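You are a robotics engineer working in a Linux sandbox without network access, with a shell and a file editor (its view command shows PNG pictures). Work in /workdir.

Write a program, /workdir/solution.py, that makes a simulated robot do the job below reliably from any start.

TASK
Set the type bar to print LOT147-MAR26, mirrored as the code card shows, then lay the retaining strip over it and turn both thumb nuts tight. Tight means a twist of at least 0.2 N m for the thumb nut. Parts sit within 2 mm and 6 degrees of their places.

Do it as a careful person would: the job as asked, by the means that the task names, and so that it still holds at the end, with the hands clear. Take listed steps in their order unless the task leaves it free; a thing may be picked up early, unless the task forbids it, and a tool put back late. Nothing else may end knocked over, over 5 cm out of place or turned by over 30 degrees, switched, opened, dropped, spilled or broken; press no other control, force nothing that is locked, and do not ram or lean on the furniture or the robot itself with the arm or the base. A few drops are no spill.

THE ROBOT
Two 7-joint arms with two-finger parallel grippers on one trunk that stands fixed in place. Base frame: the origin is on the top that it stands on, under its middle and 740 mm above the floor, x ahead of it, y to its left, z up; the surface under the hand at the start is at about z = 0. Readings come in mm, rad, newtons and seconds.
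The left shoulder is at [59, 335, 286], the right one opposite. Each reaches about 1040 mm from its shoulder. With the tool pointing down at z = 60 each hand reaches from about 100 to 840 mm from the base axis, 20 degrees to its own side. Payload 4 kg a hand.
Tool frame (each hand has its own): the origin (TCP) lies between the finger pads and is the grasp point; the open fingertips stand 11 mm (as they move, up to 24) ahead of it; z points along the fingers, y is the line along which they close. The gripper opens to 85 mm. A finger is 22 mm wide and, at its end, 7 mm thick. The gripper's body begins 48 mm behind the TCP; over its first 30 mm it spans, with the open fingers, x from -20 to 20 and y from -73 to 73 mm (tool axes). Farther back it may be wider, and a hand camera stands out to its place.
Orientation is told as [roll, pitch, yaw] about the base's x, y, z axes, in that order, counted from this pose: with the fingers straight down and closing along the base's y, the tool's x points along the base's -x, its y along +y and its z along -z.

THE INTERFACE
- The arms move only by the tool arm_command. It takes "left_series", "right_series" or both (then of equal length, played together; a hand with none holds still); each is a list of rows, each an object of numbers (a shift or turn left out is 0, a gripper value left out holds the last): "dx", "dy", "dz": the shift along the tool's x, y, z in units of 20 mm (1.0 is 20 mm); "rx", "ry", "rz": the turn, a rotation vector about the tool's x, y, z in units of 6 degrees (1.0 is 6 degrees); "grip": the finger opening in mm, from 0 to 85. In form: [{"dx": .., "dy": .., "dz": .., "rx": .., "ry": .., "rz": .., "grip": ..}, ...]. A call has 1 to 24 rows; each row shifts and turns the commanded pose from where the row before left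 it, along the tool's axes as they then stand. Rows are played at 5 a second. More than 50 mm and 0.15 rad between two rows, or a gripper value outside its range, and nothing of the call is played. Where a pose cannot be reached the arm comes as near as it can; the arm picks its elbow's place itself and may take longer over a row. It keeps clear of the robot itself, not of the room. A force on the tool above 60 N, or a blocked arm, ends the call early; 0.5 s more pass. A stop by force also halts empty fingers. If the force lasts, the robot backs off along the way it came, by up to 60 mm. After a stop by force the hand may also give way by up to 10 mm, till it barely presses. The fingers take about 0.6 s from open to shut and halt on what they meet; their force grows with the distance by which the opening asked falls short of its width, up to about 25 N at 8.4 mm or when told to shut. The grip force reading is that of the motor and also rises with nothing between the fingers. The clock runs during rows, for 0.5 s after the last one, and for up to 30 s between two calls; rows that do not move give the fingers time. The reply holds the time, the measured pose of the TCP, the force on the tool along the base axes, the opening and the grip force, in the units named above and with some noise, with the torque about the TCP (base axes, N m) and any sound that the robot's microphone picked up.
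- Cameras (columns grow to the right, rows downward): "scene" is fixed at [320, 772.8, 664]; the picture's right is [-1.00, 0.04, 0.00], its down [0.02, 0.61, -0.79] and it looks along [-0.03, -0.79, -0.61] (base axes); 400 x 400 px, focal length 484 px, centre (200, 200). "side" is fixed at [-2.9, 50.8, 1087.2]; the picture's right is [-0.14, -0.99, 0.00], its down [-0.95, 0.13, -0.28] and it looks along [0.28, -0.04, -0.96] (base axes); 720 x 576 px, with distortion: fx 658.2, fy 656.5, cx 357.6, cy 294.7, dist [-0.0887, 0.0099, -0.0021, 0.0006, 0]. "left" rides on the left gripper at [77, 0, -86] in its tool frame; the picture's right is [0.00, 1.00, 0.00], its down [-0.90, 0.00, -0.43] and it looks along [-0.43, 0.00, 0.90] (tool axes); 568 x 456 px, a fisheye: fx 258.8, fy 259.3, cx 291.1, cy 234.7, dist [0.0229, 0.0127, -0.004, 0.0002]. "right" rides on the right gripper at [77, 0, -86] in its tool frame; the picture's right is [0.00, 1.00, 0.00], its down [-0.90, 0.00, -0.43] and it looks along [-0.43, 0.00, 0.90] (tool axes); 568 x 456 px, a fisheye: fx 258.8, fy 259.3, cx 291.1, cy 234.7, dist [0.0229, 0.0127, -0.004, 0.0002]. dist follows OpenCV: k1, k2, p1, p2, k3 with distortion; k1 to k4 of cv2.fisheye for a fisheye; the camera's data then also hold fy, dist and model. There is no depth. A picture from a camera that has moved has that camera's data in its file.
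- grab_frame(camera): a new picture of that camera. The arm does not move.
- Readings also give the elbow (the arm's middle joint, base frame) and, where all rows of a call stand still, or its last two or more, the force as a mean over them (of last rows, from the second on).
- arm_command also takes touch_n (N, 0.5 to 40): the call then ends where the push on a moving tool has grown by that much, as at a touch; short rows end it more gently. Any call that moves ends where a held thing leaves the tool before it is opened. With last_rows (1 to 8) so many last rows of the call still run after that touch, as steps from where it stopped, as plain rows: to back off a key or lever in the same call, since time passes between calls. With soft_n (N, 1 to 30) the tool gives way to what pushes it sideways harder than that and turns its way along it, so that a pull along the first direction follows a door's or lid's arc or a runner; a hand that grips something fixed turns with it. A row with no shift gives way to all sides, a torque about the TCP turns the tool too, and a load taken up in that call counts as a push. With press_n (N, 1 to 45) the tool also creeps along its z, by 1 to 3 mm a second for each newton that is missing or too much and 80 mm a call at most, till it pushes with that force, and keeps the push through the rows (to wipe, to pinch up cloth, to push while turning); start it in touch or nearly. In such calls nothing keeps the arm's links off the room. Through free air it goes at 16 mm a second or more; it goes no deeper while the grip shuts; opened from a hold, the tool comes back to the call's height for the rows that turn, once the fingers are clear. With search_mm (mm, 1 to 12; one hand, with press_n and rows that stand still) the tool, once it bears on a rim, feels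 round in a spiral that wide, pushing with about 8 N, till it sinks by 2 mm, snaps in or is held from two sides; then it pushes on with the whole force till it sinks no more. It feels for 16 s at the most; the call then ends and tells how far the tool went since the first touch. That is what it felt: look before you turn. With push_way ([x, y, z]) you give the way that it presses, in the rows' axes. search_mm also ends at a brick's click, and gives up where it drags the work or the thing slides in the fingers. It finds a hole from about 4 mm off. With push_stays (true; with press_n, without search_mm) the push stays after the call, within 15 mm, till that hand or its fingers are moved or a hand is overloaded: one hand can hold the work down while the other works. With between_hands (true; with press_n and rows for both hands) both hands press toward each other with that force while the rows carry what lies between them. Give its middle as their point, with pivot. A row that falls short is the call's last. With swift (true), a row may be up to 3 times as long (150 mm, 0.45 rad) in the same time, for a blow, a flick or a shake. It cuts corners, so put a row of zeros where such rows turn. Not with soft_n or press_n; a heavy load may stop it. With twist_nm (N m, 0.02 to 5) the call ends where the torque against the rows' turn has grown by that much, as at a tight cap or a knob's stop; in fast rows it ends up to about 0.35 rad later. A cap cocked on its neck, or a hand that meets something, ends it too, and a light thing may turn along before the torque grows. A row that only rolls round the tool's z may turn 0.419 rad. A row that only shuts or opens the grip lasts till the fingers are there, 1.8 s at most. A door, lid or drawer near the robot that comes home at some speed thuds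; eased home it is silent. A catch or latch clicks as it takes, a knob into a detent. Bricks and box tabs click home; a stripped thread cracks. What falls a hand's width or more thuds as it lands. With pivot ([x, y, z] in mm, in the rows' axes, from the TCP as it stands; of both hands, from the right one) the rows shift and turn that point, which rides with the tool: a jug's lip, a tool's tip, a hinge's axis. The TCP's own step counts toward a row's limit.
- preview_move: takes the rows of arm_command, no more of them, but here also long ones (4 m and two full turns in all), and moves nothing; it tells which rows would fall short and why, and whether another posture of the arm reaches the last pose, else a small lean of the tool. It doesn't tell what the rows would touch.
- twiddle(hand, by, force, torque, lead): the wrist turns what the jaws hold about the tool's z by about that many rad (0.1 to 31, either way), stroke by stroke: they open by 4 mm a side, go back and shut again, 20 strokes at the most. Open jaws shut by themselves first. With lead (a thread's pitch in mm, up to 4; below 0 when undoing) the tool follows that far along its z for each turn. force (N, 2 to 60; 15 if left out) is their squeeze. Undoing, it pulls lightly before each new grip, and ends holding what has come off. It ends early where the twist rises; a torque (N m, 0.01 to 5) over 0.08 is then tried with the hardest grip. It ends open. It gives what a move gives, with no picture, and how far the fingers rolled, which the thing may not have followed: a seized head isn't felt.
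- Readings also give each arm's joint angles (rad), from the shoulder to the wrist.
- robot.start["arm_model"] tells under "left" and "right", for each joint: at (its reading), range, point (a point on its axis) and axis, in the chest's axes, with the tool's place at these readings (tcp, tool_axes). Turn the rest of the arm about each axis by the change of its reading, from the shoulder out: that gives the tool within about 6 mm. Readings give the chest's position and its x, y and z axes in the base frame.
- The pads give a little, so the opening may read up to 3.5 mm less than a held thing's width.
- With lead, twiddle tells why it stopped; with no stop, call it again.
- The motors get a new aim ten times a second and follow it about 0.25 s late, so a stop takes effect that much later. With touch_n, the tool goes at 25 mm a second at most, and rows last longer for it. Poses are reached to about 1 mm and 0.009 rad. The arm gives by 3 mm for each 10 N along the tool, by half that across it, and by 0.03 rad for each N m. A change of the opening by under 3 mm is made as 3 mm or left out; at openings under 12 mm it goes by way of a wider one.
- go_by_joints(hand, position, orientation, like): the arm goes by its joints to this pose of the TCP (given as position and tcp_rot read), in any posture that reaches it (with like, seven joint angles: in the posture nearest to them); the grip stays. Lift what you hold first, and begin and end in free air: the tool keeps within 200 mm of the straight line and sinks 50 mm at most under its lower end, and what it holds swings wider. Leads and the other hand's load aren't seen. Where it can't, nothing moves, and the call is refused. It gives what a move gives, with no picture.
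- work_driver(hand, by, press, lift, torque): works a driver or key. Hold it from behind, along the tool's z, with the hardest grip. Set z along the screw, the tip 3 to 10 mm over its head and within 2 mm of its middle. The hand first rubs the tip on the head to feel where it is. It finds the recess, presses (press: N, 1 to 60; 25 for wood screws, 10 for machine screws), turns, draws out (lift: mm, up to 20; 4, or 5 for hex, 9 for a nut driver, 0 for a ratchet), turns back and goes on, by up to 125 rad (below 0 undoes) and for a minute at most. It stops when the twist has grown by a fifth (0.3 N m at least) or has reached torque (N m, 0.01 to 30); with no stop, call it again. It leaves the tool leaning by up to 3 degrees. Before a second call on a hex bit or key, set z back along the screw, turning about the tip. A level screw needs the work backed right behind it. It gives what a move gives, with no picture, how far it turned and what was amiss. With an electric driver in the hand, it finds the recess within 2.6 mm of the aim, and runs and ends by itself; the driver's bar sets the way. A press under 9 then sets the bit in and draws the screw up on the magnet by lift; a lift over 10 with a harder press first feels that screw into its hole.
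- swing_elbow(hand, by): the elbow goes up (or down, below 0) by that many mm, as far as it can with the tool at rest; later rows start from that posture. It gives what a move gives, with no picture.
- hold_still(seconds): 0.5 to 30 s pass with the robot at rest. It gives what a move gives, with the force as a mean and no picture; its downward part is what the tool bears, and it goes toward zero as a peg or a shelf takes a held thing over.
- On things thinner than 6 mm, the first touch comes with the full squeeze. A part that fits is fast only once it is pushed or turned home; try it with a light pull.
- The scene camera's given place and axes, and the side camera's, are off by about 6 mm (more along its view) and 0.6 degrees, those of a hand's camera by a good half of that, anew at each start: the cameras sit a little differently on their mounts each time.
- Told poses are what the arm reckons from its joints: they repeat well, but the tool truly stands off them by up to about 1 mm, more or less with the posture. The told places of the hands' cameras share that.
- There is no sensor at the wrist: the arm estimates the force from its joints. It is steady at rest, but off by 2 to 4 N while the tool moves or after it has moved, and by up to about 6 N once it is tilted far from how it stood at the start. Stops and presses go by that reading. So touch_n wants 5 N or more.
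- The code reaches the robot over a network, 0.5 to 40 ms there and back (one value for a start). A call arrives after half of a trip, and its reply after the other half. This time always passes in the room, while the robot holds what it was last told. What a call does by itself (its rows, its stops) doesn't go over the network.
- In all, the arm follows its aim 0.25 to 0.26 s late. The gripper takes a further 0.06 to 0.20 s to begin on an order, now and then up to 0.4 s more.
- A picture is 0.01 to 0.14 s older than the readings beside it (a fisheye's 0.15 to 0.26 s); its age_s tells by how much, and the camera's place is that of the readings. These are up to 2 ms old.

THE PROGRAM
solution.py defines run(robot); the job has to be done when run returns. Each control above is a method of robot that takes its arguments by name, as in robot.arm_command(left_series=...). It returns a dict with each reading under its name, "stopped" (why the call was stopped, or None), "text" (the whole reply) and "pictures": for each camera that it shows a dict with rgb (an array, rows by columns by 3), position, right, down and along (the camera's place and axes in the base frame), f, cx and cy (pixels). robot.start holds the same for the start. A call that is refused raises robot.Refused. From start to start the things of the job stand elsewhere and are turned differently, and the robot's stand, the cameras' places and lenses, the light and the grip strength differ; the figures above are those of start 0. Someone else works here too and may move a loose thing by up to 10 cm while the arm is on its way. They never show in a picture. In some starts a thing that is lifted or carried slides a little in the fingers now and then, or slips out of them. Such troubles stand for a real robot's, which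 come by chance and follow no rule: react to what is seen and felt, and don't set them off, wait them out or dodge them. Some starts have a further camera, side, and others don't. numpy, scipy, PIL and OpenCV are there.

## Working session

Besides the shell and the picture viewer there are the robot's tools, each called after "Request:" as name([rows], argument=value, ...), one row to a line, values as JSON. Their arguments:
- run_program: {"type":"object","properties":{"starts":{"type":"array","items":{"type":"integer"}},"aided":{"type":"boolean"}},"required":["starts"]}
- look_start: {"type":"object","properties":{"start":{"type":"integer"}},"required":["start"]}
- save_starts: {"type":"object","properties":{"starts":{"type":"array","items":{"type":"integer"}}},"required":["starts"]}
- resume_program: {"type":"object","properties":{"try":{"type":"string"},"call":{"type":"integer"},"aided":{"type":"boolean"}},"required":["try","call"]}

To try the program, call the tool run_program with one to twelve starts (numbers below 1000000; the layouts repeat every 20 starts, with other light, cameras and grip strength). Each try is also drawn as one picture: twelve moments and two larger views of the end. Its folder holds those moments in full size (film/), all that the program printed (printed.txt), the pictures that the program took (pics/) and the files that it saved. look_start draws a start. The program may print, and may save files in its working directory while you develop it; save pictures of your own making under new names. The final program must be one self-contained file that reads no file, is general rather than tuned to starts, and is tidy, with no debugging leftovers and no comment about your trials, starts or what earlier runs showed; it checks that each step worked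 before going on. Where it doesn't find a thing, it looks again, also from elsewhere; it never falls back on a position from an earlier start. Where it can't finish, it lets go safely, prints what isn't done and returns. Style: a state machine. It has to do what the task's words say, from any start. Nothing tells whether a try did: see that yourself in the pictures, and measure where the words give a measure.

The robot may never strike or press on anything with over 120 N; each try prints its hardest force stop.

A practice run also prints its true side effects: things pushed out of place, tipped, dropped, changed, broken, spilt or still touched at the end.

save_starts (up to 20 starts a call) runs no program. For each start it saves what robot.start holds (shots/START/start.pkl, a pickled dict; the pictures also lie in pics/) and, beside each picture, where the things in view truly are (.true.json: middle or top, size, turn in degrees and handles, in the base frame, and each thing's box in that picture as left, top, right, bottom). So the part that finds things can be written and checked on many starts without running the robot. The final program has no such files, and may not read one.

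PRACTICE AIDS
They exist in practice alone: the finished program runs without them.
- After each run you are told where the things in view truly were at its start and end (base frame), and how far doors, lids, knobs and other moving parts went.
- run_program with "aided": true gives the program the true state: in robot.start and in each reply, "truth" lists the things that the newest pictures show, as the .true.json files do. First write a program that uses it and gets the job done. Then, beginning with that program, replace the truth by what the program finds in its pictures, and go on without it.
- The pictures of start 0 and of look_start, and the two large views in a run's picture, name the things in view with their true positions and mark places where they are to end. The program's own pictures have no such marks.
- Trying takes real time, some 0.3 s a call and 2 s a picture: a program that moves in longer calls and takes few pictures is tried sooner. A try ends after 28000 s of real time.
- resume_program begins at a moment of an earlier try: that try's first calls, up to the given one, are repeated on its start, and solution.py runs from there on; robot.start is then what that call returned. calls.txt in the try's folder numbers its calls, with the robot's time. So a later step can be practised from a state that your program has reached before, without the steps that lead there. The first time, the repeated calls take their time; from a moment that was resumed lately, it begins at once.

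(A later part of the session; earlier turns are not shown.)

View /workdir/v/a.png

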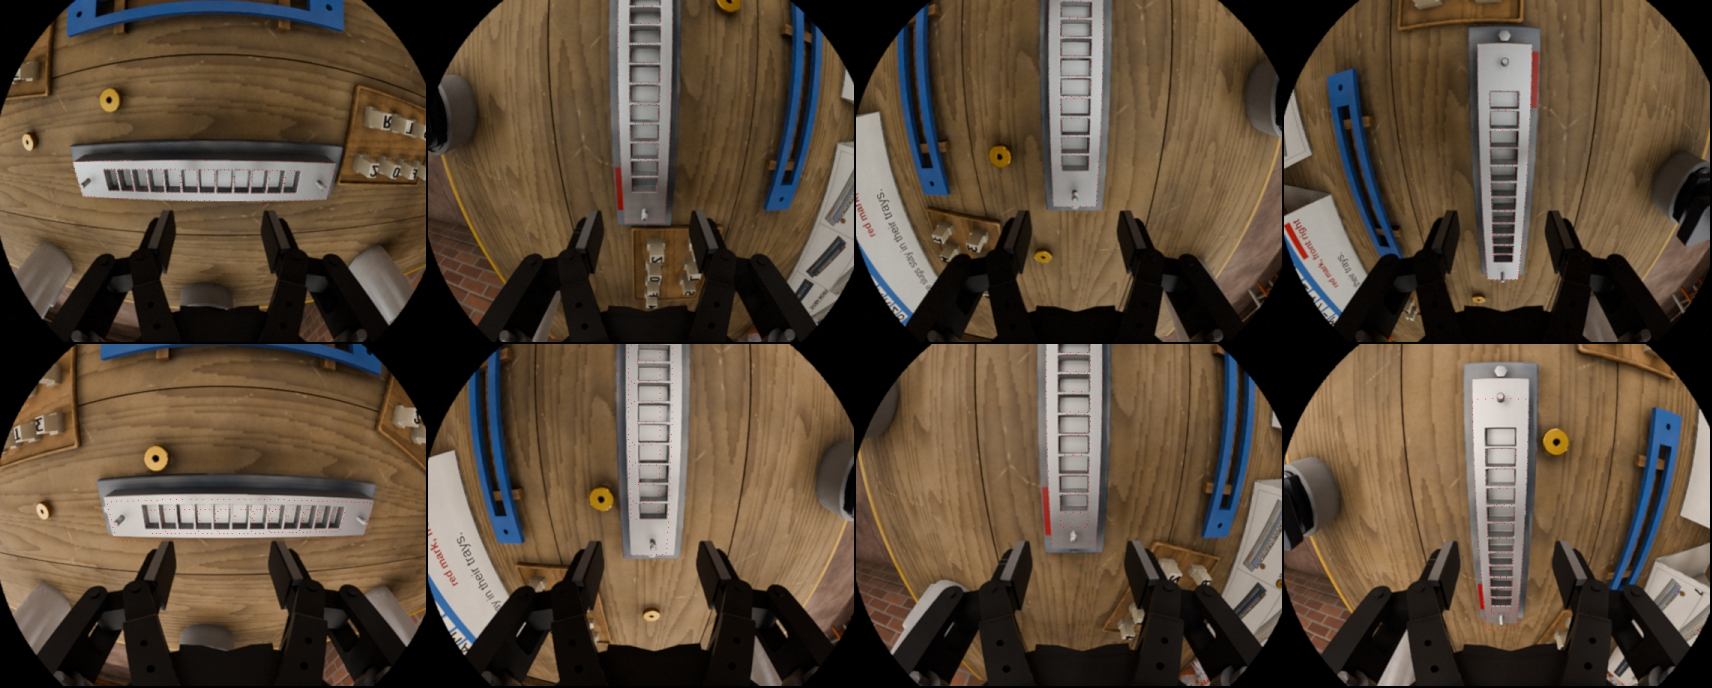

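```bash
cd /workdir; wc -l src/*; cat mk.sh; cat src/a_head.py src/b_vision.py
```

```text
  169 src/a_head.py
  382 src/b_vision.py
  163 src/c_arm.py
  203 src/d_parts.py
  134 src/e_scene.py
  132 src/f_plan.py
  272 src/g_job.py
 1455 total
#!/bin/bash
cd /workdir
if [ "$1" = final ]; then cat src/[a-y]_*.py > solution.py; else cat src/[a-y]_*.py dev/hook.py $1 > solution.py; fi
mkdir -p /tmp/chk; cd /tmp/chk; PYTHONDONTWRITEBYTECODE=1 PYTHONPATH=$PYTHONPATH:/workdir python -c "import solution" && wc -l /workdir/solution.py; date
"""Sets LOT147-MAR26 in the type bar, lays the retaining strip over it and tightens both thumb nuts.

Everything is found with the two hand cameras, whose mounts are calibrated on the empty bar.
Lengths are in mm and angles in degrees, in the base frame unless a name says otherwise.
"""
import itertools
import math
from dataclasses import dataclass, replace
from functools import lru_cache

import cv2
import numpy as np
from scipy import ndimage
from scipy.optimize import least_squares
from scipy.spatial.transform import Rotation

CODE = "LOT147-MAR26"

# The bar's x axis runs from its last pocket to its first one, at the robot's right; slugs and strip lie alike.
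BAR_SIZE, BAR_TOP, PLATE_SIZE, PLATE_TOP = (283.6, 44.2), 34.0, (330.0, 66.0), 12.0
POCKET_SIZE, POCKET_PITCH, POCKET_FLOOR = (15.3, 25.2), 17.0, 22.0
STUD_X, STUD_TOP = 123.5, 50.0
SLUG_THICK, SLUG_HEAD, SLUG_FOOT, SLUG_LEDGE, SLUG_HIGH, GLYPH_Z = 14.0, 18.0, 24.0, 12.0, 34.0, 33.2
TRAY_FLOOR = 4.0
STRIP_SIZE, STRIP_THICK, WINDOW_SIZE, REST_TOP = (282.0, 42.0), 8.0, (205.8, 19.5), 12.0
NUT_WIDE, NUT_HIGH, NUT_BORE, THREAD_PITCH = 26.0, 12.0, 6.0, 1.0
CARD_HIGH, CARD_LEAN = 265.0, 0.36

# The strokes of each sign as it prints, on a grid of 4 by 6 units of 2 mm.
FONT = {
    "L": [[(0, 6), (0, 0), (4, 0)]],
    "O": [[(1, 0), (0, 1), (0, 5), (1, 6), (3, 6), (4, 5), (4, 1), (3, 0), (1, 0)]],
    "T": [[(0, 6), (4, 6)], [(2, 6), (2, 0)]],
    "M": [[(0, 0), (0, 6), (2, 2.6), (4, 6), (4, 0)]],
    "A": [[(0, 0), (2, 6), (4, 0)], [(0.7, 2), (3.3, 2)]],
    "R": [[(0, 0), (0, 6), (3, 6), (4, 5), (4, 4), (3, 3), (0, 3)], [(2, 3), (4, 0)]],
    "F": [[(4, 6), (0, 6), (0, 0)], [(0, 3), (3, 3)]],
    "-": [[(0, 3), (4, 3)]],
    "1": [[(0.5, 4.5), (2, 6), (2, 0)], [(0.3, 0), (3.7, 0)]],
    "2": [[(0, 5), (1, 6), (3, 6), (4, 5), (4, 4), (0, 0), (4, 0)]],
    "3": [[(0, 6), (4, 6), (2, 3.5), (3, 3.5), (4, 2.5), (4, 1), (3, 0), (0, 0)]],
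    "4": [[(3, 0), (3, 6), (0, 2), (4, 2)]],
    "5": [[(4, 6), (0, 6), (0, 3.5), (3, 3.5), (4, 2.5), (4, 1), (3, 0), (0, 0)]],
    "6": [[(3.5, 6), (1.5, 6), (0, 4), (0, 1), (1, 0), (3, 0), (4, 1), (4, 2.5), (3, 3.5), (0, 3.5)]],
    "7": [[(0, 6), (4, 6), (1.5, 0)]],
}
SYMMETRIC = "O-"


# ---------------------------------------------------------------- geometry

UP = np.array([0.0, 0.0, 1.0])
TOOL_DOWN = np.diag([-1.0, 1.0, -1.0])
CAMERA_AT = np.array([77.0, 0.0, -86.0])


def about_y(angle):
    c, s = math.cos(math.radians(angle)), math.sin(math.radians(angle))
    return np.array([[c, 0, s], [0, 1, 0], [-s, 0, c]])


def about_z(angle):
    c, s = math.cos(math.radians(angle)), math.sin(math.radians(angle))
    return np.array([[c, -s, 0], [s, c, 0], [0, 0, 1]])


def wrapped(angle, period=360.0):
    return (angle + period / 2) % period - period / 2


def apart(a, b):
    """The level distance of two points."""
    return math.hypot(a[0] - b[0], a[1] - b[1])


@dataclass(frozen=True, eq=False)
class Place:
    """Where a thing stands: the middle of its underside and its turn about the vertical."""
    p: np.ndarray
    yaw: float = 0.0

    def point(self, local):
        return self.p + np.asarray(local, float) @ about_z(self.yaw).T

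    def local(self, point):
        return (np.asarray(point, float) - self.p) @ about_z(self.yaw)

    def shifted(self, x=0.0, y=0.0, z=0.0):
        return Place(self.point([x, y, z]), self.yaw)


@dataclass(frozen=True, eq=False)
class Pose:
    """A pose of the tool: pointing down, turned by yaw, then tilted about its closing line (camera up)."""
    p: np.ndarray
    yaw: float
    tilt: float = 0.0

    @property
    def axes(self):
        return about_z(self.yaw) @ TOOL_DOWN @ about_y(self.tilt)

    def raised(self, by):
        return replace(self, p=self.p + by * UP)

    def at_least(self, height):
        return self.raised(max(0.0, height - self.p[2]))

    def toward(self, other, part):
        return Pose(self.p + part * (other.p - self.p), self.yaw + part * (other.yaw - self.yaw),
                    self.tilt + part * (other.tilt - self.tilt))


def line(start, end, step=45.0, turn=8.0):
    """Poses from start (left out) to end, in steps of at most that shift and turn."""
    count = max(1, math.ceil(np.linalg.norm(end.p - start.p) / step),
                math.ceil(math.hypot(end.yaw - start.yaw, end.tilt - start.tilt) / turn))
    return [start.toward(end, (i + 1) / count) for i in range(count)]


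def grid(half_x, half_y, step):
    """Points of a level grid about the origin, x by y by 3."""
    nx, ny = round(half_x / step), round(half_y / step)
    x, y = np.meshgrid(np.arange(-nx, nx + 1) * step, np.arange(-ny, ny + 1) * step, indexing="ij")
    return np.dstack([x, y, np.zeros_like(x)]).astype(float)


def outline(size, pieces=(1, 1), centre=0.0):
    """The edges of a level rectangle, anticlockwise and cut into pieces, as pairs of points."""
    corners = np.array([(-1, -1, 0), (1, -1, 0), (1, 1, 0), (-1, 1, 0)]) * [size[0] / 2, size[1] / 2, 0]
    corners += [centre, 0, 0]
    edges = []
    for i in range(4):
        marks = np.linspace(corners[i], corners[(i + 1) % 4], pieces[i % 2] + 1)
        edges += zip(marks[:-1], marks[1:])
    return np.array(edges)


def along(edges, count=10):
    part = np.linspace(0.1, 0.9, count)[None, :, None]
    return edges[:, :1] * (1 - part) + edges[:, 1:] * part


def box_gap(points, place, size):
    """The level distance of points from a rectangle, below 0 inside it."""
    over = np.abs(place.local(points)[..., :2]) - np.asarray(size) / 2
    return np.linalg.norm(np.maximum(over, 0), axis=-1) + np.minimum(over.max(axis=-1), 0)


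def pocket_x(index):
    return ((len(CODE) - 1) / 2 - index) * POCKET_PITCH


def tip_ahead(opening):
    """How far the fingertips stand ahead of the TCP."""
    return float(np.interp(opening, [0, 18, 26, 42, 60, 85], [24.0, 24.4, 24.1, 22.6, 19.2, 11.0]))


@lru_cache(maxsize=None)
def hand_hull(opening):
    """Points on the outside of fingers, gripper, cameras and wrist, in the tool frame."""
    tip, half = tip_ahead(opening), opening / 2
    points = [(x, side * y, tip - back) for back, thick in ((0, 7.5), (9, 8), (18, 10), (28, 17), (40, 27))
              for x in (-11, -4, 4, 11) for side in (-1, 1) for y in (half, half + thick)]
    blocks = [((-20, 20), 70, (-48, -78)), ((70, 97), 15, (-76, -112)), ((82,), 48, (-130, -155)),
              ((-58,), 18, (-80, -125))]
    points += [(x, side * y, z) for xs, y, zs in blocks for x in xs for side in (-1, 0, 1) for z in zs]
    points += [(46 * math.cos(a), 46 * math.sin(a), z) for a in np.arange(8) * math.pi / 4 for z in (-95, -190, -290)]
    return np.array(points, float)


# ---------------------------------------------------------------- vision

def sample(image, pixels):
    """The image at these (column, row) pairs."""
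    count = pixels.size // 2
    rows = np.resize(pixels.astype(np.float32), (count // 256 + 1, 256, 2))
    values = cv2.remap(image, rows, None, cv2.INTER_LINEAR, borderMode=cv2.BORDER_REPLICATE)
    return values.reshape((-1,) + image.shape[2:])[:count].reshape(pixels.shape[:-1] + image.shape[2:])


class Eye:
    """What is known of one hand's camera: the error of its mount and its colours for wood and paper."""

    def __init__(self):
        self.mount = np.zeros(6)
        self.wood, self.paper = -0.45, 0.0


class View:
    """One picture of a hand's fisheye camera."""

    def __init__(self, picture, eye, tcp, tool, opening):
        self.eye, self.tcp, self.tool, self.opening = eye, tcp, tool, opening
        rgb = np.asarray(picture["rgb"], np.float32)[..., :3]
        self.light, self.red, self.blue = rgb.mean(axis=2), rgb[..., 0], rgb[..., 2]
        self.log_light = np.log(self.light + 15)
        self.colour = np.log(cv2.GaussianBlur(rgb, (0, 0), 0.6) + 6)
        self.blueness = self.colour[..., 2] - self.colour[..., 0]
        u, _, v = np.linalg.svd(np.array([picture["right"], picture["down"], picture["along"]], float).T)
        self.told_axes, self.told_place = u @ v, tcp + tool @ CAMERA_AT
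        self.focal = np.array([picture["f"], picture.get("fy", picture["f"])], float)
        self.centre = np.array([picture["cx"], picture["cy"]], float)
        self.lens = np.array(picture["dist"][:4], float)

    @property
    def tone(self):
        """Blueness on a scale with the table's wood at 0 and white paper at 1."""
        return (self.blueness - np.float32(self.eye.wood)) / np.float32(self.eye.paper - self.eye.wood)

    @property
    def place(self):
        return self.told_place + self.told_axes @ self.eye.mount[:3]

    def in_camera(self, points, mount=None):
        mount = self.eye.mount if mount is None else mount
        return ((points - self.told_place) @ self.told_axes - mount[:3]) @ Rotation.from_rotvec(mount[3:]).as_matrix()

    def project(self, points, mount=None):
        q = self.in_camera(points, mount)
        off = np.hypot(q[..., 0], q[..., 1]) + 1e-9
        angle = np.arctan2(off, q[..., 2])
        a2, k = angle ** 2, self.lens
        bent = angle * (1 + a2 * (k[0] + a2 * (k[1] + a2 * (k[2] + a2 * k[3]))))
        return q[..., :2] * (bent / off)[..., None] * self.focal + self.centre

    def sees(self, points):
        """Which points lie in the picture and are not hidden by the gripper."""
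        q, pixels = self.in_camera(points), self.project(points)
        seen = q[..., 2] > 0.5 * np.linalg.norm(q, axis=-1)
        seen &= np.all((pixels > 4) & (pixels < np.array(self.light.shape[::-1]) - 5), axis=-1)
        origin, ray = (self.place - self.tcp) @ self.tool, (points - self.place) @ self.tool
        tip, half = tip_ahead(self.opening), self.opening / 2
        for x, front in ((20.0, -10.0), (12.0, tip + 2), (-12.0, tip + 2)):
            part = (x - origin[0]) / np.minimum(ray[..., 0], -1e-6)
            y, z = np.abs(origin[1] + part * ray[..., 1]), origin[2] + part * ray[..., 2]
            finger = (z < front) & (y > half - 1) & (y < half + 12 + 0.8 * (tip - z))
            seen &= ~((part < 1) & (finger | (z < -45)))
        return seen

    def at(self, image, points):
        return sample(image, self.project(points))

    def at_height(self, point, height):
        """The point of that height on the line of sight through a point."""
        ray = point - self.place
        return self.place + ray * ((height - self.place[2]) / ray[..., 2])[..., None]


def mosaic(views, points, channel):
    """A channel at these points, each from the view that looks at it most steeply, and which points were seen."""
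    values, best = None, np.zeros(points.shape[:-1])
    for view in views:
        ray = view.place - points
        steep = np.where(view.sees(points), ray[..., 2] / np.linalg.norm(ray, axis=-1), 0.0)
        seen = view.at(getattr(view, channel), points)
        values = np.zeros_like(seen) if values is None else values
        better = steep > best
        values[better], best[better] = seen[better], steep[better]
    return values, best > 0


def disc(radius):
    return cv2.getStructuringElement(cv2.MORPH_ELLIPSE, (2 * radius + 1, 2 * radius + 1))


def morph(mask, operation, radius):
    return cv2.morphologyEx(mask.astype(np.uint8), operation, disc(radius)).astype(bool)


def blobs(mask, least):
    """The connected parts of a mask with at least that many cells, the largest first."""
    labels, count = ndimage.label(mask)
    sizes = np.bincount(labels.ravel(), minlength=count + 1)[1:]
    return [labels == i + 1 for i in np.argsort(-sizes) if sizes[i] >= least]


def peaks(score, least, spacing):
    """The cells of a score's local maxima, the highest first."""
    cells = np.argwhere((score >= ndimage.maximum_filter(score, spacing)) & (score > least))
    return sorted(map(tuple, cells), key=lambda cell: -score[cell])


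def long_box(points):
    """The place and size of the least rectangle round level points, its x axis toward the robot's right."""
    (x, y), (a, b), yaw = cv2.minAreaRect(points[:, :2].astype(np.float32))
    if a < b:
        a, b, yaw = b, a, yaw + 90
    return Place(np.array([x, y, 0.0]), wrapped(yaw + 90, 180) - 90), (a, b)


def learn_colours(view):
    """Takes the camera's colours from a view of the table with a card at its far side."""
    points = grid(250, 300, 4) + [view.place[0] + 60, view.place[1], 0]
    values = view.at(view.blueness, points)[view.sees(points) & (view.at(view.light, points) > 45)]
    levels = np.arange(-1.4, 0.8, 0.01)
    counts = ndimage.gaussian_filter1d(np.histogram(values, np.r_[levels, 0.8] - 0.005)[0].astype(float), 3)
    wood = levels[np.argmax(counts * (levels < np.percentile(values, 45)))]
    view.eye.wood = wood
    tops = counts * (counts >= ndimage.maximum_filter1d(counts, 11)) * (np.abs(levels - wood - 0.55) < 0.3)
    view.eye.paper = levels[np.argmax(tops)] if tops.any() else wood + 0.45


def find_edges(image, pixels, window):
    """Finds the falling edge next to each row of pixels: a point on it, its normal and its contrast per pixel."""
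    tangent = pixels[:, -1] - pixels[:, 0]
    normal = tangent[:, ::-1] * [-1, 1] / (np.linalg.norm(tangent, axis=1, keepdims=True) + 1e-9)
    offsets = np.arange(-window - 1, window + 1.01, 0.25)
    profile = sample(image, pixels[:, :, None] + normal[:, None, None] * offsets[:, None]).mean(axis=1)
    fall = -4 * ndimage.gaussian_filter1d(profile, 2.0, axis=1, order=1, mode="nearest")
    tops = np.where(fall >= ndimage.maximum_filter1d(fall, 3, axis=1), fall, 0) * (np.abs(offsets) <= window)
    top = np.argmax(tops * np.exp(-0.5 * (offsets / (0.6 * window)) ** 2), axis=1).clip(1, len(offsets) - 2)
    rows = np.arange(len(pixels))
    before, peak, after = fall[rows, top - 1], fall[rows, top], fall[rows, top + 1]
    offset = offsets[top] + 0.125 * (before - after) / np.minimum(before - 2 * peak + after, -1e-9)
    return pixels.mean(axis=1) + normal * offset[:, None], normal, tops[rows, top]


def fit_edges(images, project, usable, start, doubt, contrast, windows):
    """Fits a model's parameters so that its edges, which project(parameters) draws into each image, lie on
    falling edges there. Gives the parameters and the share of the usable edges that agree."""
    fitted = prior = np.array(start, float)
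    for window in windows:
        found = [find_edges(image, pixels, window) for image, pixels in zip(images, project(fitted))]
        points, normals, contrasts = (np.concatenate(part) for part in zip(*found))
        good = usable & (contrasts > contrast)

        def misses(x):
            return ((np.concatenate(project(x)).mean(axis=1) - points) * normals).sum(axis=1)[good]

        def residuals(x):
            miss = misses(x) / (0.25 * window)
            return np.r_[np.sign(miss) * np.sqrt(np.log1p(miss ** 2)), (x - prior) / doubt]

        fitted = least_squares(residuals, fitted, x_scale=doubt, max_nfev=12).x
    return fitted, np.sum(np.abs(misses(fitted)) < 0.6) / max(1, usable.sum())


def best_shift(view, image, edges, reach, heights):
    """The shift of level edges, up to reach and by one of the heights, that lays them best on falling edges,
    and how well it does."""
    shifts = np.array([grid(reach, reach, 1.0) + height * UP for height in heights]).reshape(-1, 1, 1, 3)
    run = edges[:, 1] - edges[:, 0]
    outward = 0.9 * np.cross(run, UP) / np.linalg.norm(run, axis=1, keepdims=True)
    points = along(edges, 3)
    keep = view.sees(points).all(axis=1)
    inside, outside = (view.at(image, shifts + (points + side * outward[:, None])[keep]) for side in (-1, 1))
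    fall = (inside - outside).mean(axis=2)
    score = (np.sign(fall) * np.sqrt(np.abs(fall))).sum(axis=1)
    return shifts[np.argmax(score), 0, 0], score.max()


BAR_EDGES = np.concatenate([outline(BAR_SIZE, (14, 2))] + [outline(POCKET_SIZE, centre=pocket_x(i))[:, ::-1]
                                                           for i in range(len(CODE))]) + BAR_TOP * UP
STRIP_EDGES = np.concatenate([outline(STRIP_SIZE, (12, 6)), outline(WINDOW_SIZE, (6, 4))[:, ::-1]]) + STRIP_THICK * UP


def calibrate(views, bar):
    """Fits the camera's mount and the bar's place to views of the empty bar from several sides, of which the
    first shows all of it. Gives them with the share of the bar's edges that agree."""
    eye, count = views[0].eye, len(views)
    points = along(BAR_EDGES)
    turned = [Place(bar.p, bar.yaw + turn) for turn in np.arange(-4.0, 4.1)]
    shift, _, bar = max(((*best_shift(views[0], views[0].light, place.point(BAR_EDGES), 13, [0]), place) for place in turned),
                        key=lambda trial: trial[1])
    bar = Place(bar.p + shift, bar.yaw)
    shifts = [best_shift(view, view.light, bar.point(BAR_EDGES), 9, range(-6, 7, 2))[0] for view in views]

    def project_each(x):
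        return [view.project(Place(bar.p + shift + x[3 * i:3 * i + 3], bar.yaw + x[-1]).point(points))
                for i, (view, shift) in enumerate(zip(views, shifts))]

    def project_all(x):
        placed = Place(bar.p + [x[6], x[7], 0], bar.yaw + x[8]).point(points)
        return [view.project(placed + x[9 + 3 * i:12 + 3 * i], x[:6]) for i, view in enumerate(views)]

    images = [view.light for view in views]
    usable = np.concatenate([view.sees(bar.point(points) + shift).all(axis=1) for view, shift in zip(views, shifts)])
    rough, _ = fit_edges(images, project_each, usable, np.zeros(3 * count + 1), np.r_[[4.0] * 3 * count, 2.0], 2.5, (4, 3, 2))
    drawn = np.concatenate(project_each(rough)).mean(axis=1)[usable]
    doubt = np.r_[[4.0] * 3, [0.008] * 3, 20.0, 20.0, 3.0, [0.25] * 3 * count]
    start = np.r_[eye.mount, np.zeros(3 + 3 * count)]
    start = least_squares(lambda x: np.r_[(np.concatenate(project_all(x)).mean(axis=1)[usable] - drawn).ravel(),
                                          (x - start) / doubt], start, x_scale=doubt).x
    start[9:] = 0
    x, share = fit_edges(images, project_all, usable, start, doubt, 2.5, (3, 2, 1.5, 1.2))
    return x[:6], Place(bar.p + [x[6], x[7], 0], bar.yaw + x[8]), share


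def fit_bar(view, bar, filled):
    """The bar's place as it shows in one view, in which that many of its pockets are filled or hidden."""
    points = along(np.concatenate([BAR_EDGES[:-4 * len(CODE)], BAR_EDGES[len(BAR_EDGES) - 4 * max(0, len(CODE) - filled):]]))

    def placed(x):
        return Place(bar.point([x[0], x[1], 0]), bar.yaw + x[2])

    x, share = fit_edges([view.light], lambda x: [view.project(placed(x).point(points))], view.sees(bar.point(points)).all(axis=1),
                         np.zeros(3), np.array([0.3, 1.0, 0.2]), 2.5, (3, 2, 1.2))
    return placed(x) if share > 0.5 else bar


def glyph_ink(sign, points, blur):
    """How dark a slug's face is at these points of its own frame."""
    gap = np.full(points.shape[:-1], np.inf)
    for stroke in FONT[sign]:
        corners = (np.array(stroke, float) - [2, 3]) * [-2, 2]
        for a, b in zip(corners[:-1], corners[1:]):
            part = np.clip((points[..., :2] - a) @ (b - a) / ((b - a) @ (b - a)), 0, 1)
            gap = np.minimum(gap, np.linalg.norm(points[..., :2] - a - part[..., None] * (b - a), axis=-1))
    return 1 / (1 + np.exp((gap - 1.05) / blur))


class Patch:
    """The points of a slug's face at which it is compared with the signs, whatever shadow lies across it."""

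    def __init__(self, half_x, half_y, step, blur):
        self.points = grid(half_x, half_y, step)
        x, y, _ = self.points.reshape(-1, 3).T
        self.shading = np.linalg.qr(np.array([x ** 0, x, y], np.float32).T)[0]
        self.glyphs = {sign: self.pattern(-glyph_ink(sign, self.points, blur).ravel()) for sign in FONT}

    def pattern(self, values):
        values = values - values @ self.shading @ self.shading.T
        return values / (np.linalg.norm(values, axis=-1, keepdims=True) + 1e-6)


COARSE, FINE = Patch(6, 8, 1.0, 0.5), Patch(5.5, 7.5, 0.5, 0.35)


def fit_glyph(view, sign, face):
    """Refines the place of a face that shows this sign; gives it with the match, 1 at best."""
    def moved(x):
        return Place(face.point([x[0], x[1], 0]), face.yaw + x[2])

    def residuals(x):
        return FINE.pattern(view.at(view.log_light, moved(x).point(FINE.points)).ravel()) - FINE.glyphs[sign]

    x, steps = np.zeros(3), np.diag([0.25, 0.25, 2.0])
    for _ in range(6):
        slopes = np.array([residuals(x + step) - residuals(x - step) for step in steps]).T / 2
        x -= steps @ np.clip(np.linalg.lstsq(slopes, residuals(x), rcond=None)[0], -3, 3)
    return moved(x), 1 - 0.5 * np.sum(residuals(x) ** 2)


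def read_face(view, point, reach=4, signs=tuple(FONT), turns=tuple(range(0, 360, 10))):
    """The likeliest signs of a face near a point, as (match, sign, place of the face), the best first."""
    field = grid(6 + reach, 8 + reach, 1.0)
    soft = cv2.GaussianBlur(view.log_light, (0, 0), 0.6)
    patches = view.at(soft, np.array([Place(point, turn).point(field) for turn in turns]))
    windows = np.lib.stride_tricks.sliding_window_view(patches, COARSE.points.shape[:2], axis=(1, 2))
    match = COARSE.pattern(windows.reshape(windows.shape[:3] + (-1,))) @ np.float32([COARSE.glyphs[sign] for sign in signs]).T
    readings = []
    for index in np.argsort(-match.max(axis=(0, 1, 2)))[:4]:
        turn, i, j = np.unravel_index(np.argmax(match[..., index]), match.shape[:3])
        sign = signs[index]
        face, score = fit_glyph(view, sign, Place(point, turns[turn]).shifted(i - reach, j - reach))
        readings.append((score, sign, face))
    return sorted(readings, key=lambda reading: -reading[0])


def looks_like_face(view, sign, face):
    """Whether the whole face is in sight, with dark strokes on an even, pale ground."""
    points, ink = face.point(FINE.points), glyph_ink(sign, FINE.points, 0.35)
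    light, ground = view.at(view.light, points), ink < 0.1
    white, evenness = np.median(light[ground]), 0.85 if sign == "-" else 0.55
    return bool(view.sees(points[::11, ::15]).all() and np.median(light[ink > 0.85]) < 0.5 * white
                and np.percentile(light[ground], 8) > evenness * white and 0.35 < np.median(view.at(view.tone, points)[ground]) < 1.6)


def find_faces(view, centre, reach, allowed):
    """Reads the upturned slug faces at the height of centre; allowed(points) tells where they may be."""
    points = grid(reach, reach, 1.0) + centre
    light, tone = view.at(view.light, points), view.at(view.tone, points)
    white = cv2.morphologyEx(light, cv2.MORPH_CLOSE, disc(3))
    pale = cv2.GaussianBlur((tone > 0.25).astype(np.float32), (0, 0), 3.0)
    ink = cv2.GaussianBlur(np.where(tone > 0.1, 1 - light / (white + 1), 0).astype(np.float32), (0, 0), 3.5)
    score = ink * (pale > 0.6) * view.sees(points) * allowed(points)
    faces = []
    for cell in peaks(score, 0.04, 11)[:30]:
        best, second = read_face(view, points[cell])[:2]
        if best[0] > 0.77 and 1 - second[0] > 1.2 * (1 - best[0]) and looks_like_face(view, *best[1:]):
            faces.append(best)
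    return sorted(faces, key=lambda face: -face[0])


def find_nuts(views, centre, half_x, half_y, allowed):
    """Brass rings with a dark bore whose tops lie at the height of centre, as (score, middle), the best first."""
    step = 1.5
    points = grid(half_x, half_y, step) + centre
    offsets = grid(24, 24, step)
    radius, bearing = np.hypot(offsets[..., 0], offsets[..., 1]), np.arctan2(offsets[..., 1], offsets[..., 0])

    def mean(image, inner, outer, sector=True):
        kernel = ((radius >= inner) & (radius <= outer) & sector).astype(np.float32)
        return cv2.filter2D(image, -1, kernel / kernel.sum(), borderType=cv2.BORDER_REPLICATE)

    found = []
    for view in views:
        colour, tone = view.at(view.colour, points), view.at(view.tone, points)
        light = colour[..., :2].mean(axis=2)
        brass = np.dstack([1.5 * light, colour[..., 1] - colour[..., 2]])
        rims = []
        for middle in np.arange(8) * math.pi / 4:
            sector = np.cos(bearing - middle) > 0.9
            rims.append(np.linalg.norm(mean(brass, 6, 11, sector) - mean(brass, 16, 21, sector), axis=2))
        rim = np.sort(rims, axis=0)[1:4].mean(axis=0)
        bore = np.min([mean(light, 5, 10, np.cos(bearing - middle) > 0.7) for middle in np.arange(4) * math.pi / 2], axis=0)
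        score = np.sqrt(np.maximum(bore - mean(light, 0, 2.2), 0) * rim) * (mean(tone, 5, 11) < 0.25)
        score *= morph(view.sees(points), cv2.MORPH_ERODE, 7) & allowed(points)
        found += [(score[cell], points[cell]) for cell in peaks(score, 0.22, 15)]
    nuts = []
    for score, point in sorted(found, key=lambda nut: -nut[0]):
        if all(apart(point, other) > 20 for _, other in nuts):
            nuts.append((score, point))
    return nuts


def find_bore(view, top, reach=2.0):
    """The middle of a nut's bore near a point of its top, and how much darker it is than the brass."""
    shifts, patch = grid(reach, reach, 0.2).reshape(-1, 3), grid(6, 6, 0.5).reshape(-1, 3)
    radius = np.linalg.norm(patch, axis=1)
    light = view.at(view.light, top + shifts[:, None] + patch)
    bore, brass = (light[:, ring].mean(axis=1) for ring in (radius <= NUT_BORE / 2, (radius > 3.4) & (radius < 5.5)))
    best = np.argmax(brass - bore)
    return top + shifts[best], 1 - bore[best] / (brass[best] + 1)


def find_strip(views, near):
    """The place of the blue strip in a region of points at about its height."""
    tone, seen = mosaic(views, near, "tone")
    for blob in blobs(morph(seen & (tone > 1.7), cv2.MORPH_CLOSE, 2), 500):
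        place, size = long_box(near[blob])
        if abs(size[0] - STRIP_SIZE[0]) < 30 and abs(size[1] - STRIP_SIZE[1]) < 16:
            return place
    return None


def fit_strip(view, strip, doubt, reach):
    """Fits the strip's top face, from a guess of its place. Gives the place, the slopes across and along it
    in degrees, and the share of its edges that agree. doubt is for x, y, z, yaw and the slopes."""
    blue = view.blue - np.float32(math.exp(view.eye.wood)) * view.red
    shift, _ = best_shift(view, blue, strip.point(STRIP_EDGES), reach, [-12, -6, 0] if doubt[2] > 5 else [0])
    points, middle = along(STRIP_EDGES), strip.p + shift

    def placed(x):
        return middle + x[:3] + points @ Rotation.from_euler("xyz", [x[4], x[5], strip.yaw + x[3]], degrees=True).as_matrix().T

    usable = view.sees(placed(np.zeros(6))).all(axis=1)
    x, share = fit_edges([blue], lambda x: [view.project(placed(x))], usable, np.zeros(6), np.array(doubt, float),
                         2.0, (7, 4, 2.5, 1.5))
    return Place(middle + x[:3], strip.yaw + x[3]), x[4:], share
```

```bash
cd /workdir; cat src/c_arm.py src/d_parts.py
```

```text
# ---------------------------------------------------------------- arms

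WRIST_BEHIND, NEAREST, FARTHEST, MOST_TWIST = 309.5, 253.0, 718.0, 178.0
FOREARM, HIGHEST_ELBOW = 315.0, (44.0, 418.0)
STILL = {"dx": 0.0}


class Trouble(Exception):
    """A step that did not work."""


class Arm:
    """One arm with its hand camera. It keeps the commanded pose, from which the robot's rows count."""

    def __init__(self, name, robot):
        self.name, self.robot, self.eye = name, robot, Eye()
        model = robot.start["arm_model"][name]
        self.shoulder = np.array(robot.start["chest position"]) + [*model["point"][0][:2], model["point"][1][2]]
        self.side = math.copysign(1.0, self.shoulder[1])
        self.swing_sense, self.twist_sense = (math.copysign(1.0, model["axis"][joint][2]) for joint in (0, 6))
        self.take_over(robot.start)
        self.opening = self.value("gripper_width")
        self.parking = self.wound(Pose(np.array([390.0, 520.0 * self.side, 330.0]), 180.0))
        self.bar = None

    def value(self, what):
        return self.reading[f"{self.name}_{what}"]

    def measured(self):
        axes = Rotation.from_euler("xyz", self.value("tcp_rot")).as_matrix() @ TOOL_DOWN
        return np.array(self.value("position"), float), axes

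    def bearing(self, point):
        return math.degrees(math.atan2(point[1] - self.shoulder[1], point[0] - self.shoulder[0]))

    def twist(self, pose):
        """About the last joint's angle: 0 with the camera facing away from the shoulder."""
        return pose.yaw - self.bearing(pose.p - WRIST_BEHIND * pose.axes[:, 2]) - 180

    def wound(self, pose):
        """The same pose with the yaw that lies within the last joint's range."""
        twist = self.twist(pose)
        return replace(pose, yaw=pose.yaw + wrapped(twist) - twist)

    def stretch(self, pose):
        return np.linalg.norm(pose.p - WRIST_BEHIND * pose.axes[:, 2] - self.shoulder)

    def reaches(self, pose, slack=0.0):
        return NEAREST - slack < self.stretch(pose) < FARTHEST + slack and abs(self.twist(pose)) < MOST_TWIST + 5 * slack

    def eased(self, pose):
        """The pose, pushed away from the shoulder where the wrist is too near or the upper arm would stand upright."""
        wrist = pose.p - WRIST_BEHIND * pose.axes[:, 2] - self.shoulder
        out, least = math.hypot(*wrist[:2]), math.sqrt(max(0.0, (NEAREST + 5) ** 2 - wrist[2] ** 2))
        if wrist[2] > HIGHEST_ELBOW[1] - FOREARM:
            least = max(least, HIGHEST_ELBOW[0] + math.sqrt(FOREARM ** 2 - min(0.0, wrist[2] - HIGHEST_ELBOW[1]) ** 2))
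        return replace(pose, p=pose.p + wrist * [1, 1, 0] * max(0.0, least / out - 1))

    def strain(self, pose):
        """0 in the middle of the arm's range, about 1 at each of its limits."""
        stretch = self.stretch(pose)
        return (max(0.0, 1 - min(stretch - NEAREST, FARTHEST - stretch) / 25) ** 2
                + max(0.0, (abs(self.twist(pose)) - 120) / 45) ** 2)

    def rows(self, poses):
        """The rows that lead through poses; a number among them sets the opening."""
        rows, p, axes = [], self.tcp, self.axes
        for pose in poses:
            if isinstance(pose, Pose):
                shift = (pose.p - p) @ axes / 20
                turn = Rotation.from_matrix(axes.T @ pose.axes).as_rotvec(degrees=True) / 6
                rows.append({key: round(float(v), 5) for key, v in zip(("dx", "dy", "dz", "rx", "ry", "rz"), [*shift, *turn])})
                p, axes = pose.p, pose.axes
            else:
                rows.append({"grip": float(pose)})
        return rows

    def take_over(self, reading):
        """Accepts a reply after which the commanded pose is the measured one."""
        self.reading = reading
        self.tcp, self.axes = p, axes = self.measured()
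        rough = self.bearing(p) + 180 + self.twist_sense * math.degrees(self.value("joint angles")[6])
        yaw = rough + wrapped(math.degrees(math.atan2(-axes[0, 1], axes[1, 1])) - rough)
        self.pose = Pose(p, yaw, math.degrees(math.atan2(axes[2, 0], -axes[2, 2])))

    def pose_reached(self):
        """The commanded pose, set right by the measured shift and turn."""
        p, axes = self.measured()
        turn = axes @ self.pose.axes.T
        return Pose(p, self.pose.yaw + math.degrees(math.atan2(turn[1, 0], turn[0, 0])), self.pose.tilt)

    def play(self, steps, opening=None, free=True, **guards):
        """Moves through poses and openings. Gives the reason where the robot stopped early, else None."""
        for first in range(0, len(steps), 24):
            part = steps[first:first + 24]
            rows = self.rows(part)
            if opening is not None and first == 0:
                rows[0]["grip"] = self.opening = float(opening)
            reading = self.robot.arm_command(**{f"{self.name}_series": rows}, **guards)
            self.opening = next((step for step in reversed(part) if not isinstance(step, Pose)), self.opening)
            if any("out of reach" in key for key in reading):
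                self.take_over(reading)
                raise Trouble(f"the {self.name} hand could not reach its aim")
            if reading["stopped"]:
                self.take_over(reading)
                return reading["stopped"]
            self.reading = reading
            self.pose = next((step for step in reversed(part) if isinstance(step, Pose)), self.pose)
            self.tcp, self.axes = self.pose.p, self.pose.axes
        if free:
            p, axes = self.measured()
            self.tcp = self.tcp + 0.3 * (p - self.tcp)
            self.axes = self.axes @ Rotation.from_rotvec(0.3 * Rotation.from_matrix(self.axes.T @ axes).as_rotvec()).as_matrix()
        return None

    def move(self, steps, opening=None, free=True):
        stopped = self.play(steps, opening, free)
        if stopped:
            raise Trouble(f"the {self.name} hand was stopped: {stopped}")

    def go(self, pose, opening=None, step=45.0):
        """Straight to a pose, to rest there."""
        self.move(line(self.pose, pose, step) + [pose] * 2, opening)

    def lower(self, quick, slow=0.0, force=6.0):
        """Goes down by quick, then more gently by slow, till it touches. Tells whether it did."""
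        start, turn = self.pose, self.pose.raised(-quick)
        steps = (line(start, turn, 5.0) if quick > 0 else []) + (line(turn, turn.raised(-slow), 2.0) if slow > 0 else [])
        stopped = self.play(steps, touch_n=force)
        if stopped and "force on the tool changed" not in stopped:
            raise Trouble(f"the {self.name} hand was stopped: {stopped}")
        if stopped:
            self.pose = start.raised(self.tcp[2] - start.p[2])
            self.tcp, self.axes = self.pose.p, self.pose.axes
        return bool(stopped)

    def feel_in(self, force, width):
        """Presses straight down and feels round for the hole under what the hand holds."""
        way = [float(v) for v in -UP @ self.axes]
        self.take_over(self.robot.arm_command(**{f"{self.name}_series": [STILL] * 2}, press_n=force,
                                              search_mm=width, push_way=way))

    @property
    def is_bent_back(self):
        """Whether the shoulder is turned half round, which leaves it little room to swing."""
        return self.value("joint angles")[1] < -0.08

    def straighten(self):
        swing, twist = math.radians(self.bearing(self.pose.p)), math.radians(self.twist(self.pose))
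        like = [self.swing_sense * swing, 0.2, 0.0, 1.7, 0.0, 1.25, self.twist_sense * twist]
        self.take_over(self.robot.go_by_joints(hand=self.name, position=self.value("position"),
                                               orientation=self.value("tcp_rot"), like=like))

    def grip(self, opening):
        """Opens or shuts the fingers and gives the width at which they stand."""
        self.move([opening], free=False)
        return self.value("gripper_width")

    def view(self, picture=None):
        picture = picture or self.robot.grab_frame(camera=self.name)["pictures"][self.name]
        return View(picture, self.eye, *self.measured(), self.value("gripper_width"))


# ---------------------------------------------------------------- parts

@dataclass(frozen=True, eq=False)
class Grasp:
    """How an arm holds a part: with the tool at pose, the part stands at place."""
    arm: Arm
    pose: Pose
    place: Place
    width: float

    def pose_for(self, place):
        """The pose of the tool that brings the part to this place."""
        turn = wrapped(place.yaw - self.place.yaw)
        return self.arm.wound(Pose(place.p + about_z(turn) @ (self.pose.p - self.place.p), self.pose.yaw + turn, self.pose.tilt))

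    def place_at(self, tcp, axes):
        """Where the part is with the tool there."""
        turn = axes @ self.pose.axes.T
        return Place(tcp + turn @ (self.place.p - self.pose.p), self.place.yaw + math.degrees(math.atan2(turn[1, 0], turn[0, 0])))


def triangulate(first, first_point, second, second_point):
    """The point on the second view's line of sight that lies nearest to the first view's."""
    slopes = [(point - view.place) / (point - view.place)[2] for view, point in ((first, first_point), (second, second_point))]
    parting, miss = slopes[1] - slopes[0], first.at_height(first_point, second_point[2]) - second_point
    return second_point + slopes[1] * (miss @ parting) / (parting @ parting)


def level(height, levels):
    """A measured height, or the known level that it stands for."""
    nearest = min(levels, key=lambda known: abs(known - height))
    return nearest if abs(nearest - height) < 2.5 else max(height, 0.0)


class Part:
    """A loose thing of the job. Its place is None as long as it is not known."""
    name = ""
    size, high = (0.0, 0.0), 0.0
    tip_height, finger_room, grip_aside = 0.0, 16.0, 0.0
    look_height, seat_doubt = 100.0, 4.0
    rim, seat, release_room, swing = 0.0, 0.0, 10.0, 0.0

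    def __init__(self):
        self.place, self.done, self.troubles = None, False, 0

    def corners(self, place):
        rim = outline(self.size, (math.ceil(self.size[0] / 15), 2))[:, 0]
        return place.point(np.concatenate([rim, rim + self.high * UP]))

    def grasp(self, arm, turn, tilt, width):
        """The grasp with the tool turned against the part and tilted by these angles."""
        pose = Pose(np.zeros(3), self.place.yaw + turn, tilt)
        tip = self.tip_height + 11 * abs(math.sin(math.radians(tilt)))
        middle = self.place.point([0.0 if tilt or turn % 180 else self.grip_aside, 0.0, (tip + self.high) / 2])
        reach = tip_ahead(width) + (self.high - tip) / 2 / pose.axes[2, 2]
        tcp = middle - reach * pose.axes[:, 2]
        return Grasp(arm, arm.wound(replace(pose, p=tcp)), self.place, width)

    def grasps(self, arm):
        """The grasps from which the part can be put in its place."""
        return [self.grasp(arm, turn, 0.0, self.size[1]) for turn in (0.0, 180.0)]

    def other_grasps(self, arm):
        """The grasps that only serve to bring the part to a better spot."""
        return []

    def targets(self, grasp):
        """The places in which the part is right, as the arm that holds it reckons them."""
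        raise NotImplementedError

    def sight(self, view, scene):
        """Finds the part anywhere in a view. Tells whether it did."""
        raise NotImplementedError

    def measure(self, first, second):
        """The exact place from the view in which it was sighted and a closer one, or None."""
        raise NotImplementedError

    def find_near(self, view, place):
        """The exact place of the part where it is expected within a few millimetres, or None."""
        raise NotImplementedError

    def find_in_hand(self, view, place):
        return self.find_near(view, place)


class Slug(Part):
    size, high = (SLUG_THICK, SLUG_FOOT), SLUG_HIGH
    tip_height, grip_aside = SLUG_LEDGE + 3.5, -3.0
    rim, seat = BAR_TOP, POCKET_FLOOR

    def __init__(self, sign):
        super().__init__()
        self.sign, self.name = sign, f"slug {sign}"

    def grasps(self, arm):
        return [self.grasp(arm, turn, 0.0, SLUG_HEAD) for turn in (0.0, 180.0)]

    def other_grasps(self, arm):
        return [self.grasp(arm, turn, tilt, SLUG_THICK if turn % 180 else SLUG_HEAD)
                for turn in (0.0, 90.0, 180.0, 270.0) for tilt in (0.0, -15.0, 15.0, -30.0, 30.0)]

    def targets(self, grasp):
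        return [grasp.arm.bar.shifted(pocket_x(CODE.index(self.sign)), 0.0, POCKET_FLOOR)]

    def stand_under(self, face, yaw):
        """The place of the slug with that face; a sign that reads alike both ways is taken as turned near yaw."""
        turn = yaw + wrapped(face.yaw - yaw, 180) if self.sign in SYMMETRIC else face.yaw
        return Place(face.p - GLYPH_Z * UP, turn)

    def sight(self, view, scene):
        return self in scene.read_slugs(view, self.place.p + GLYPH_Z * UP)

    def measure(self, first, second):
        sighted, near = self.find_near(first, self.place), self.find_near(second, self.place, 7)
        if sighted is None or near is None:
            return None
        face = triangulate(first, sighted.p + GLYPH_Z * UP, second, near.p + GLYPH_Z * UP)
        height = level(face[2] - GLYPH_Z, (0.0, TRAY_FLOOR))
        return Place(second.at_height(face, height + GLYPH_Z) - GLYPH_Z * UP, near.yaw)

    def find_near(self, view, place, reach=4):
        match, _, face = read_face(view, place.p + GLYPH_Z * UP, reach, [self.sign], place.yaw + np.arange(-10, 11, 10))[0]
        return self.stand_under(face, place.yaw) if match > 0.76 else None

    def find_in_hand(self, view, place):
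        """The fingers set the slug's turn and its place along their closing line."""
        seen = self.find_near(view, place)
        if seen is None or abs(wrapped(seen.yaw - place.yaw)) > 8:
            return None
        return Place(seen.p - (seen.p - view.tcp) @ view.tool[:, 1] * view.tool[:, 1], place.yaw)


class Strip(Part):
    name = "retaining strip"
    size, high = STRIP_SIZE, STRIP_THICK
    tip_height = 2.0
    look_height = 220.0
    rim, seat, release_room = POCKET_FLOOR + SLUG_HIGH, BAR_TOP, 14.0

    def targets(self, grasp):
        bar = grasp.arm.bar
        return [Place(bar.p + BAR_TOP * UP, bar.yaw + turn) for turn in (0.0, 180.0)]

    def sight(self, view, scene):
        rough = find_strip([view], grid(240, 300, 2.5) + self.place.p + STRIP_THICK * UP)
        if rough is not None:
            place, _, share = fit_strip(view, Place(rough.p + self.place.p[2] * UP, rough.yaw), (6, 6, 8, 2, 0.1, 0.1), 8)
            self.place = Place(np.r_[place.p[:2], level(place.p[2], (0.0, REST_TOP))], place.yaw)
        return rough is not None and share > 0.6

    def measure(self, first, second):
        return self.find_near(second, self.place)

    def find_near(self, view, place):
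        found, _, share = fit_strip(view, place, (3, 3, 0.1, 2, 0.1, 0.1), 8)
        return found if share > 0.4 else None

    def find_in_hand(self, view, place):
        found, slopes, share = fit_strip(view, place, (3, 3, 1, 2, 0.5, 2), 5)
        return Place(np.r_[found.p[:2], place.p[2]], found.yaw) if share > 0.5 and abs(slopes[1]) < 2 else None


class Nut(Part):
    size, high = (NUT_WIDE, NUT_WIDE), NUT_HIGH
    tip_height, finger_room, seat_doubt = 2.5, 18.0, 1.0
    rim, seat, release_room, swing = STUD_TOP, STUD_TOP - 2.0, 7.0, 70.0

    def __init__(self, end):
        super().__init__()
        self.end, self.name = end, "right thumb nut" if end > 0 else "left thumb nut"

    def grasps(self, arm):
        return [self.grasp(arm, turn, 0.0, NUT_WIDE) for turn in np.arange(0.0, 360.0, 30.0)]

    def other_grasps(self, arm):
        return [self.grasp(arm, turn, tilt, NUT_WIDE) for turn in np.arange(0.0, 360.0, 45.0) for tilt in (-15.0, 15.0, -30.0, 30.0)]

    def targets(self, grasp):
        bar = grasp.arm.bar
        first_stroke = bar.yaw + self.swing / 2 + grasp.place.yaw - grasp.pose.yaw
        return [Place(bar.point([self.end * STUD_X, 0.0, self.seat]), first_stroke + turn) for turn in (0.0, 180.0)]

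    def sight(self, view, scene):
        top = self.place.p + NUT_HIGH * UP
        found = [point for score, point in find_nuts([view], top, 120, 120, scene.is_table) if score > 0.4]
        if found:
            self.place = Place(min(found, key=lambda point: apart(point, top)) - NUT_HIGH * UP, scene.bar.yaw)
        return bool(found)

    def measure(self, first, second):
        sighted, near = self.find_near(first, self.place), self.find_near(second, self.place, 4.0)
        if sighted is None or near is None:
            return None
        top = triangulate(first, sighted.p + NUT_HIGH * UP, second, near.p + NUT_HIGH * UP)
        height = level(top[2] - NUT_HIGH, (0.0, TRAY_FLOOR))
        return Place(second.at_height(top, height + NUT_HIGH) - NUT_HIGH * UP, near.yaw)

    def find_near(self, view, place, reach=3.0):
        top, darkness = find_bore(view, place.p + NUT_HIGH * UP, reach)
        return Place(top - NUT_HIGH * UP, place.yaw) if darkness > 0.2 else None
```

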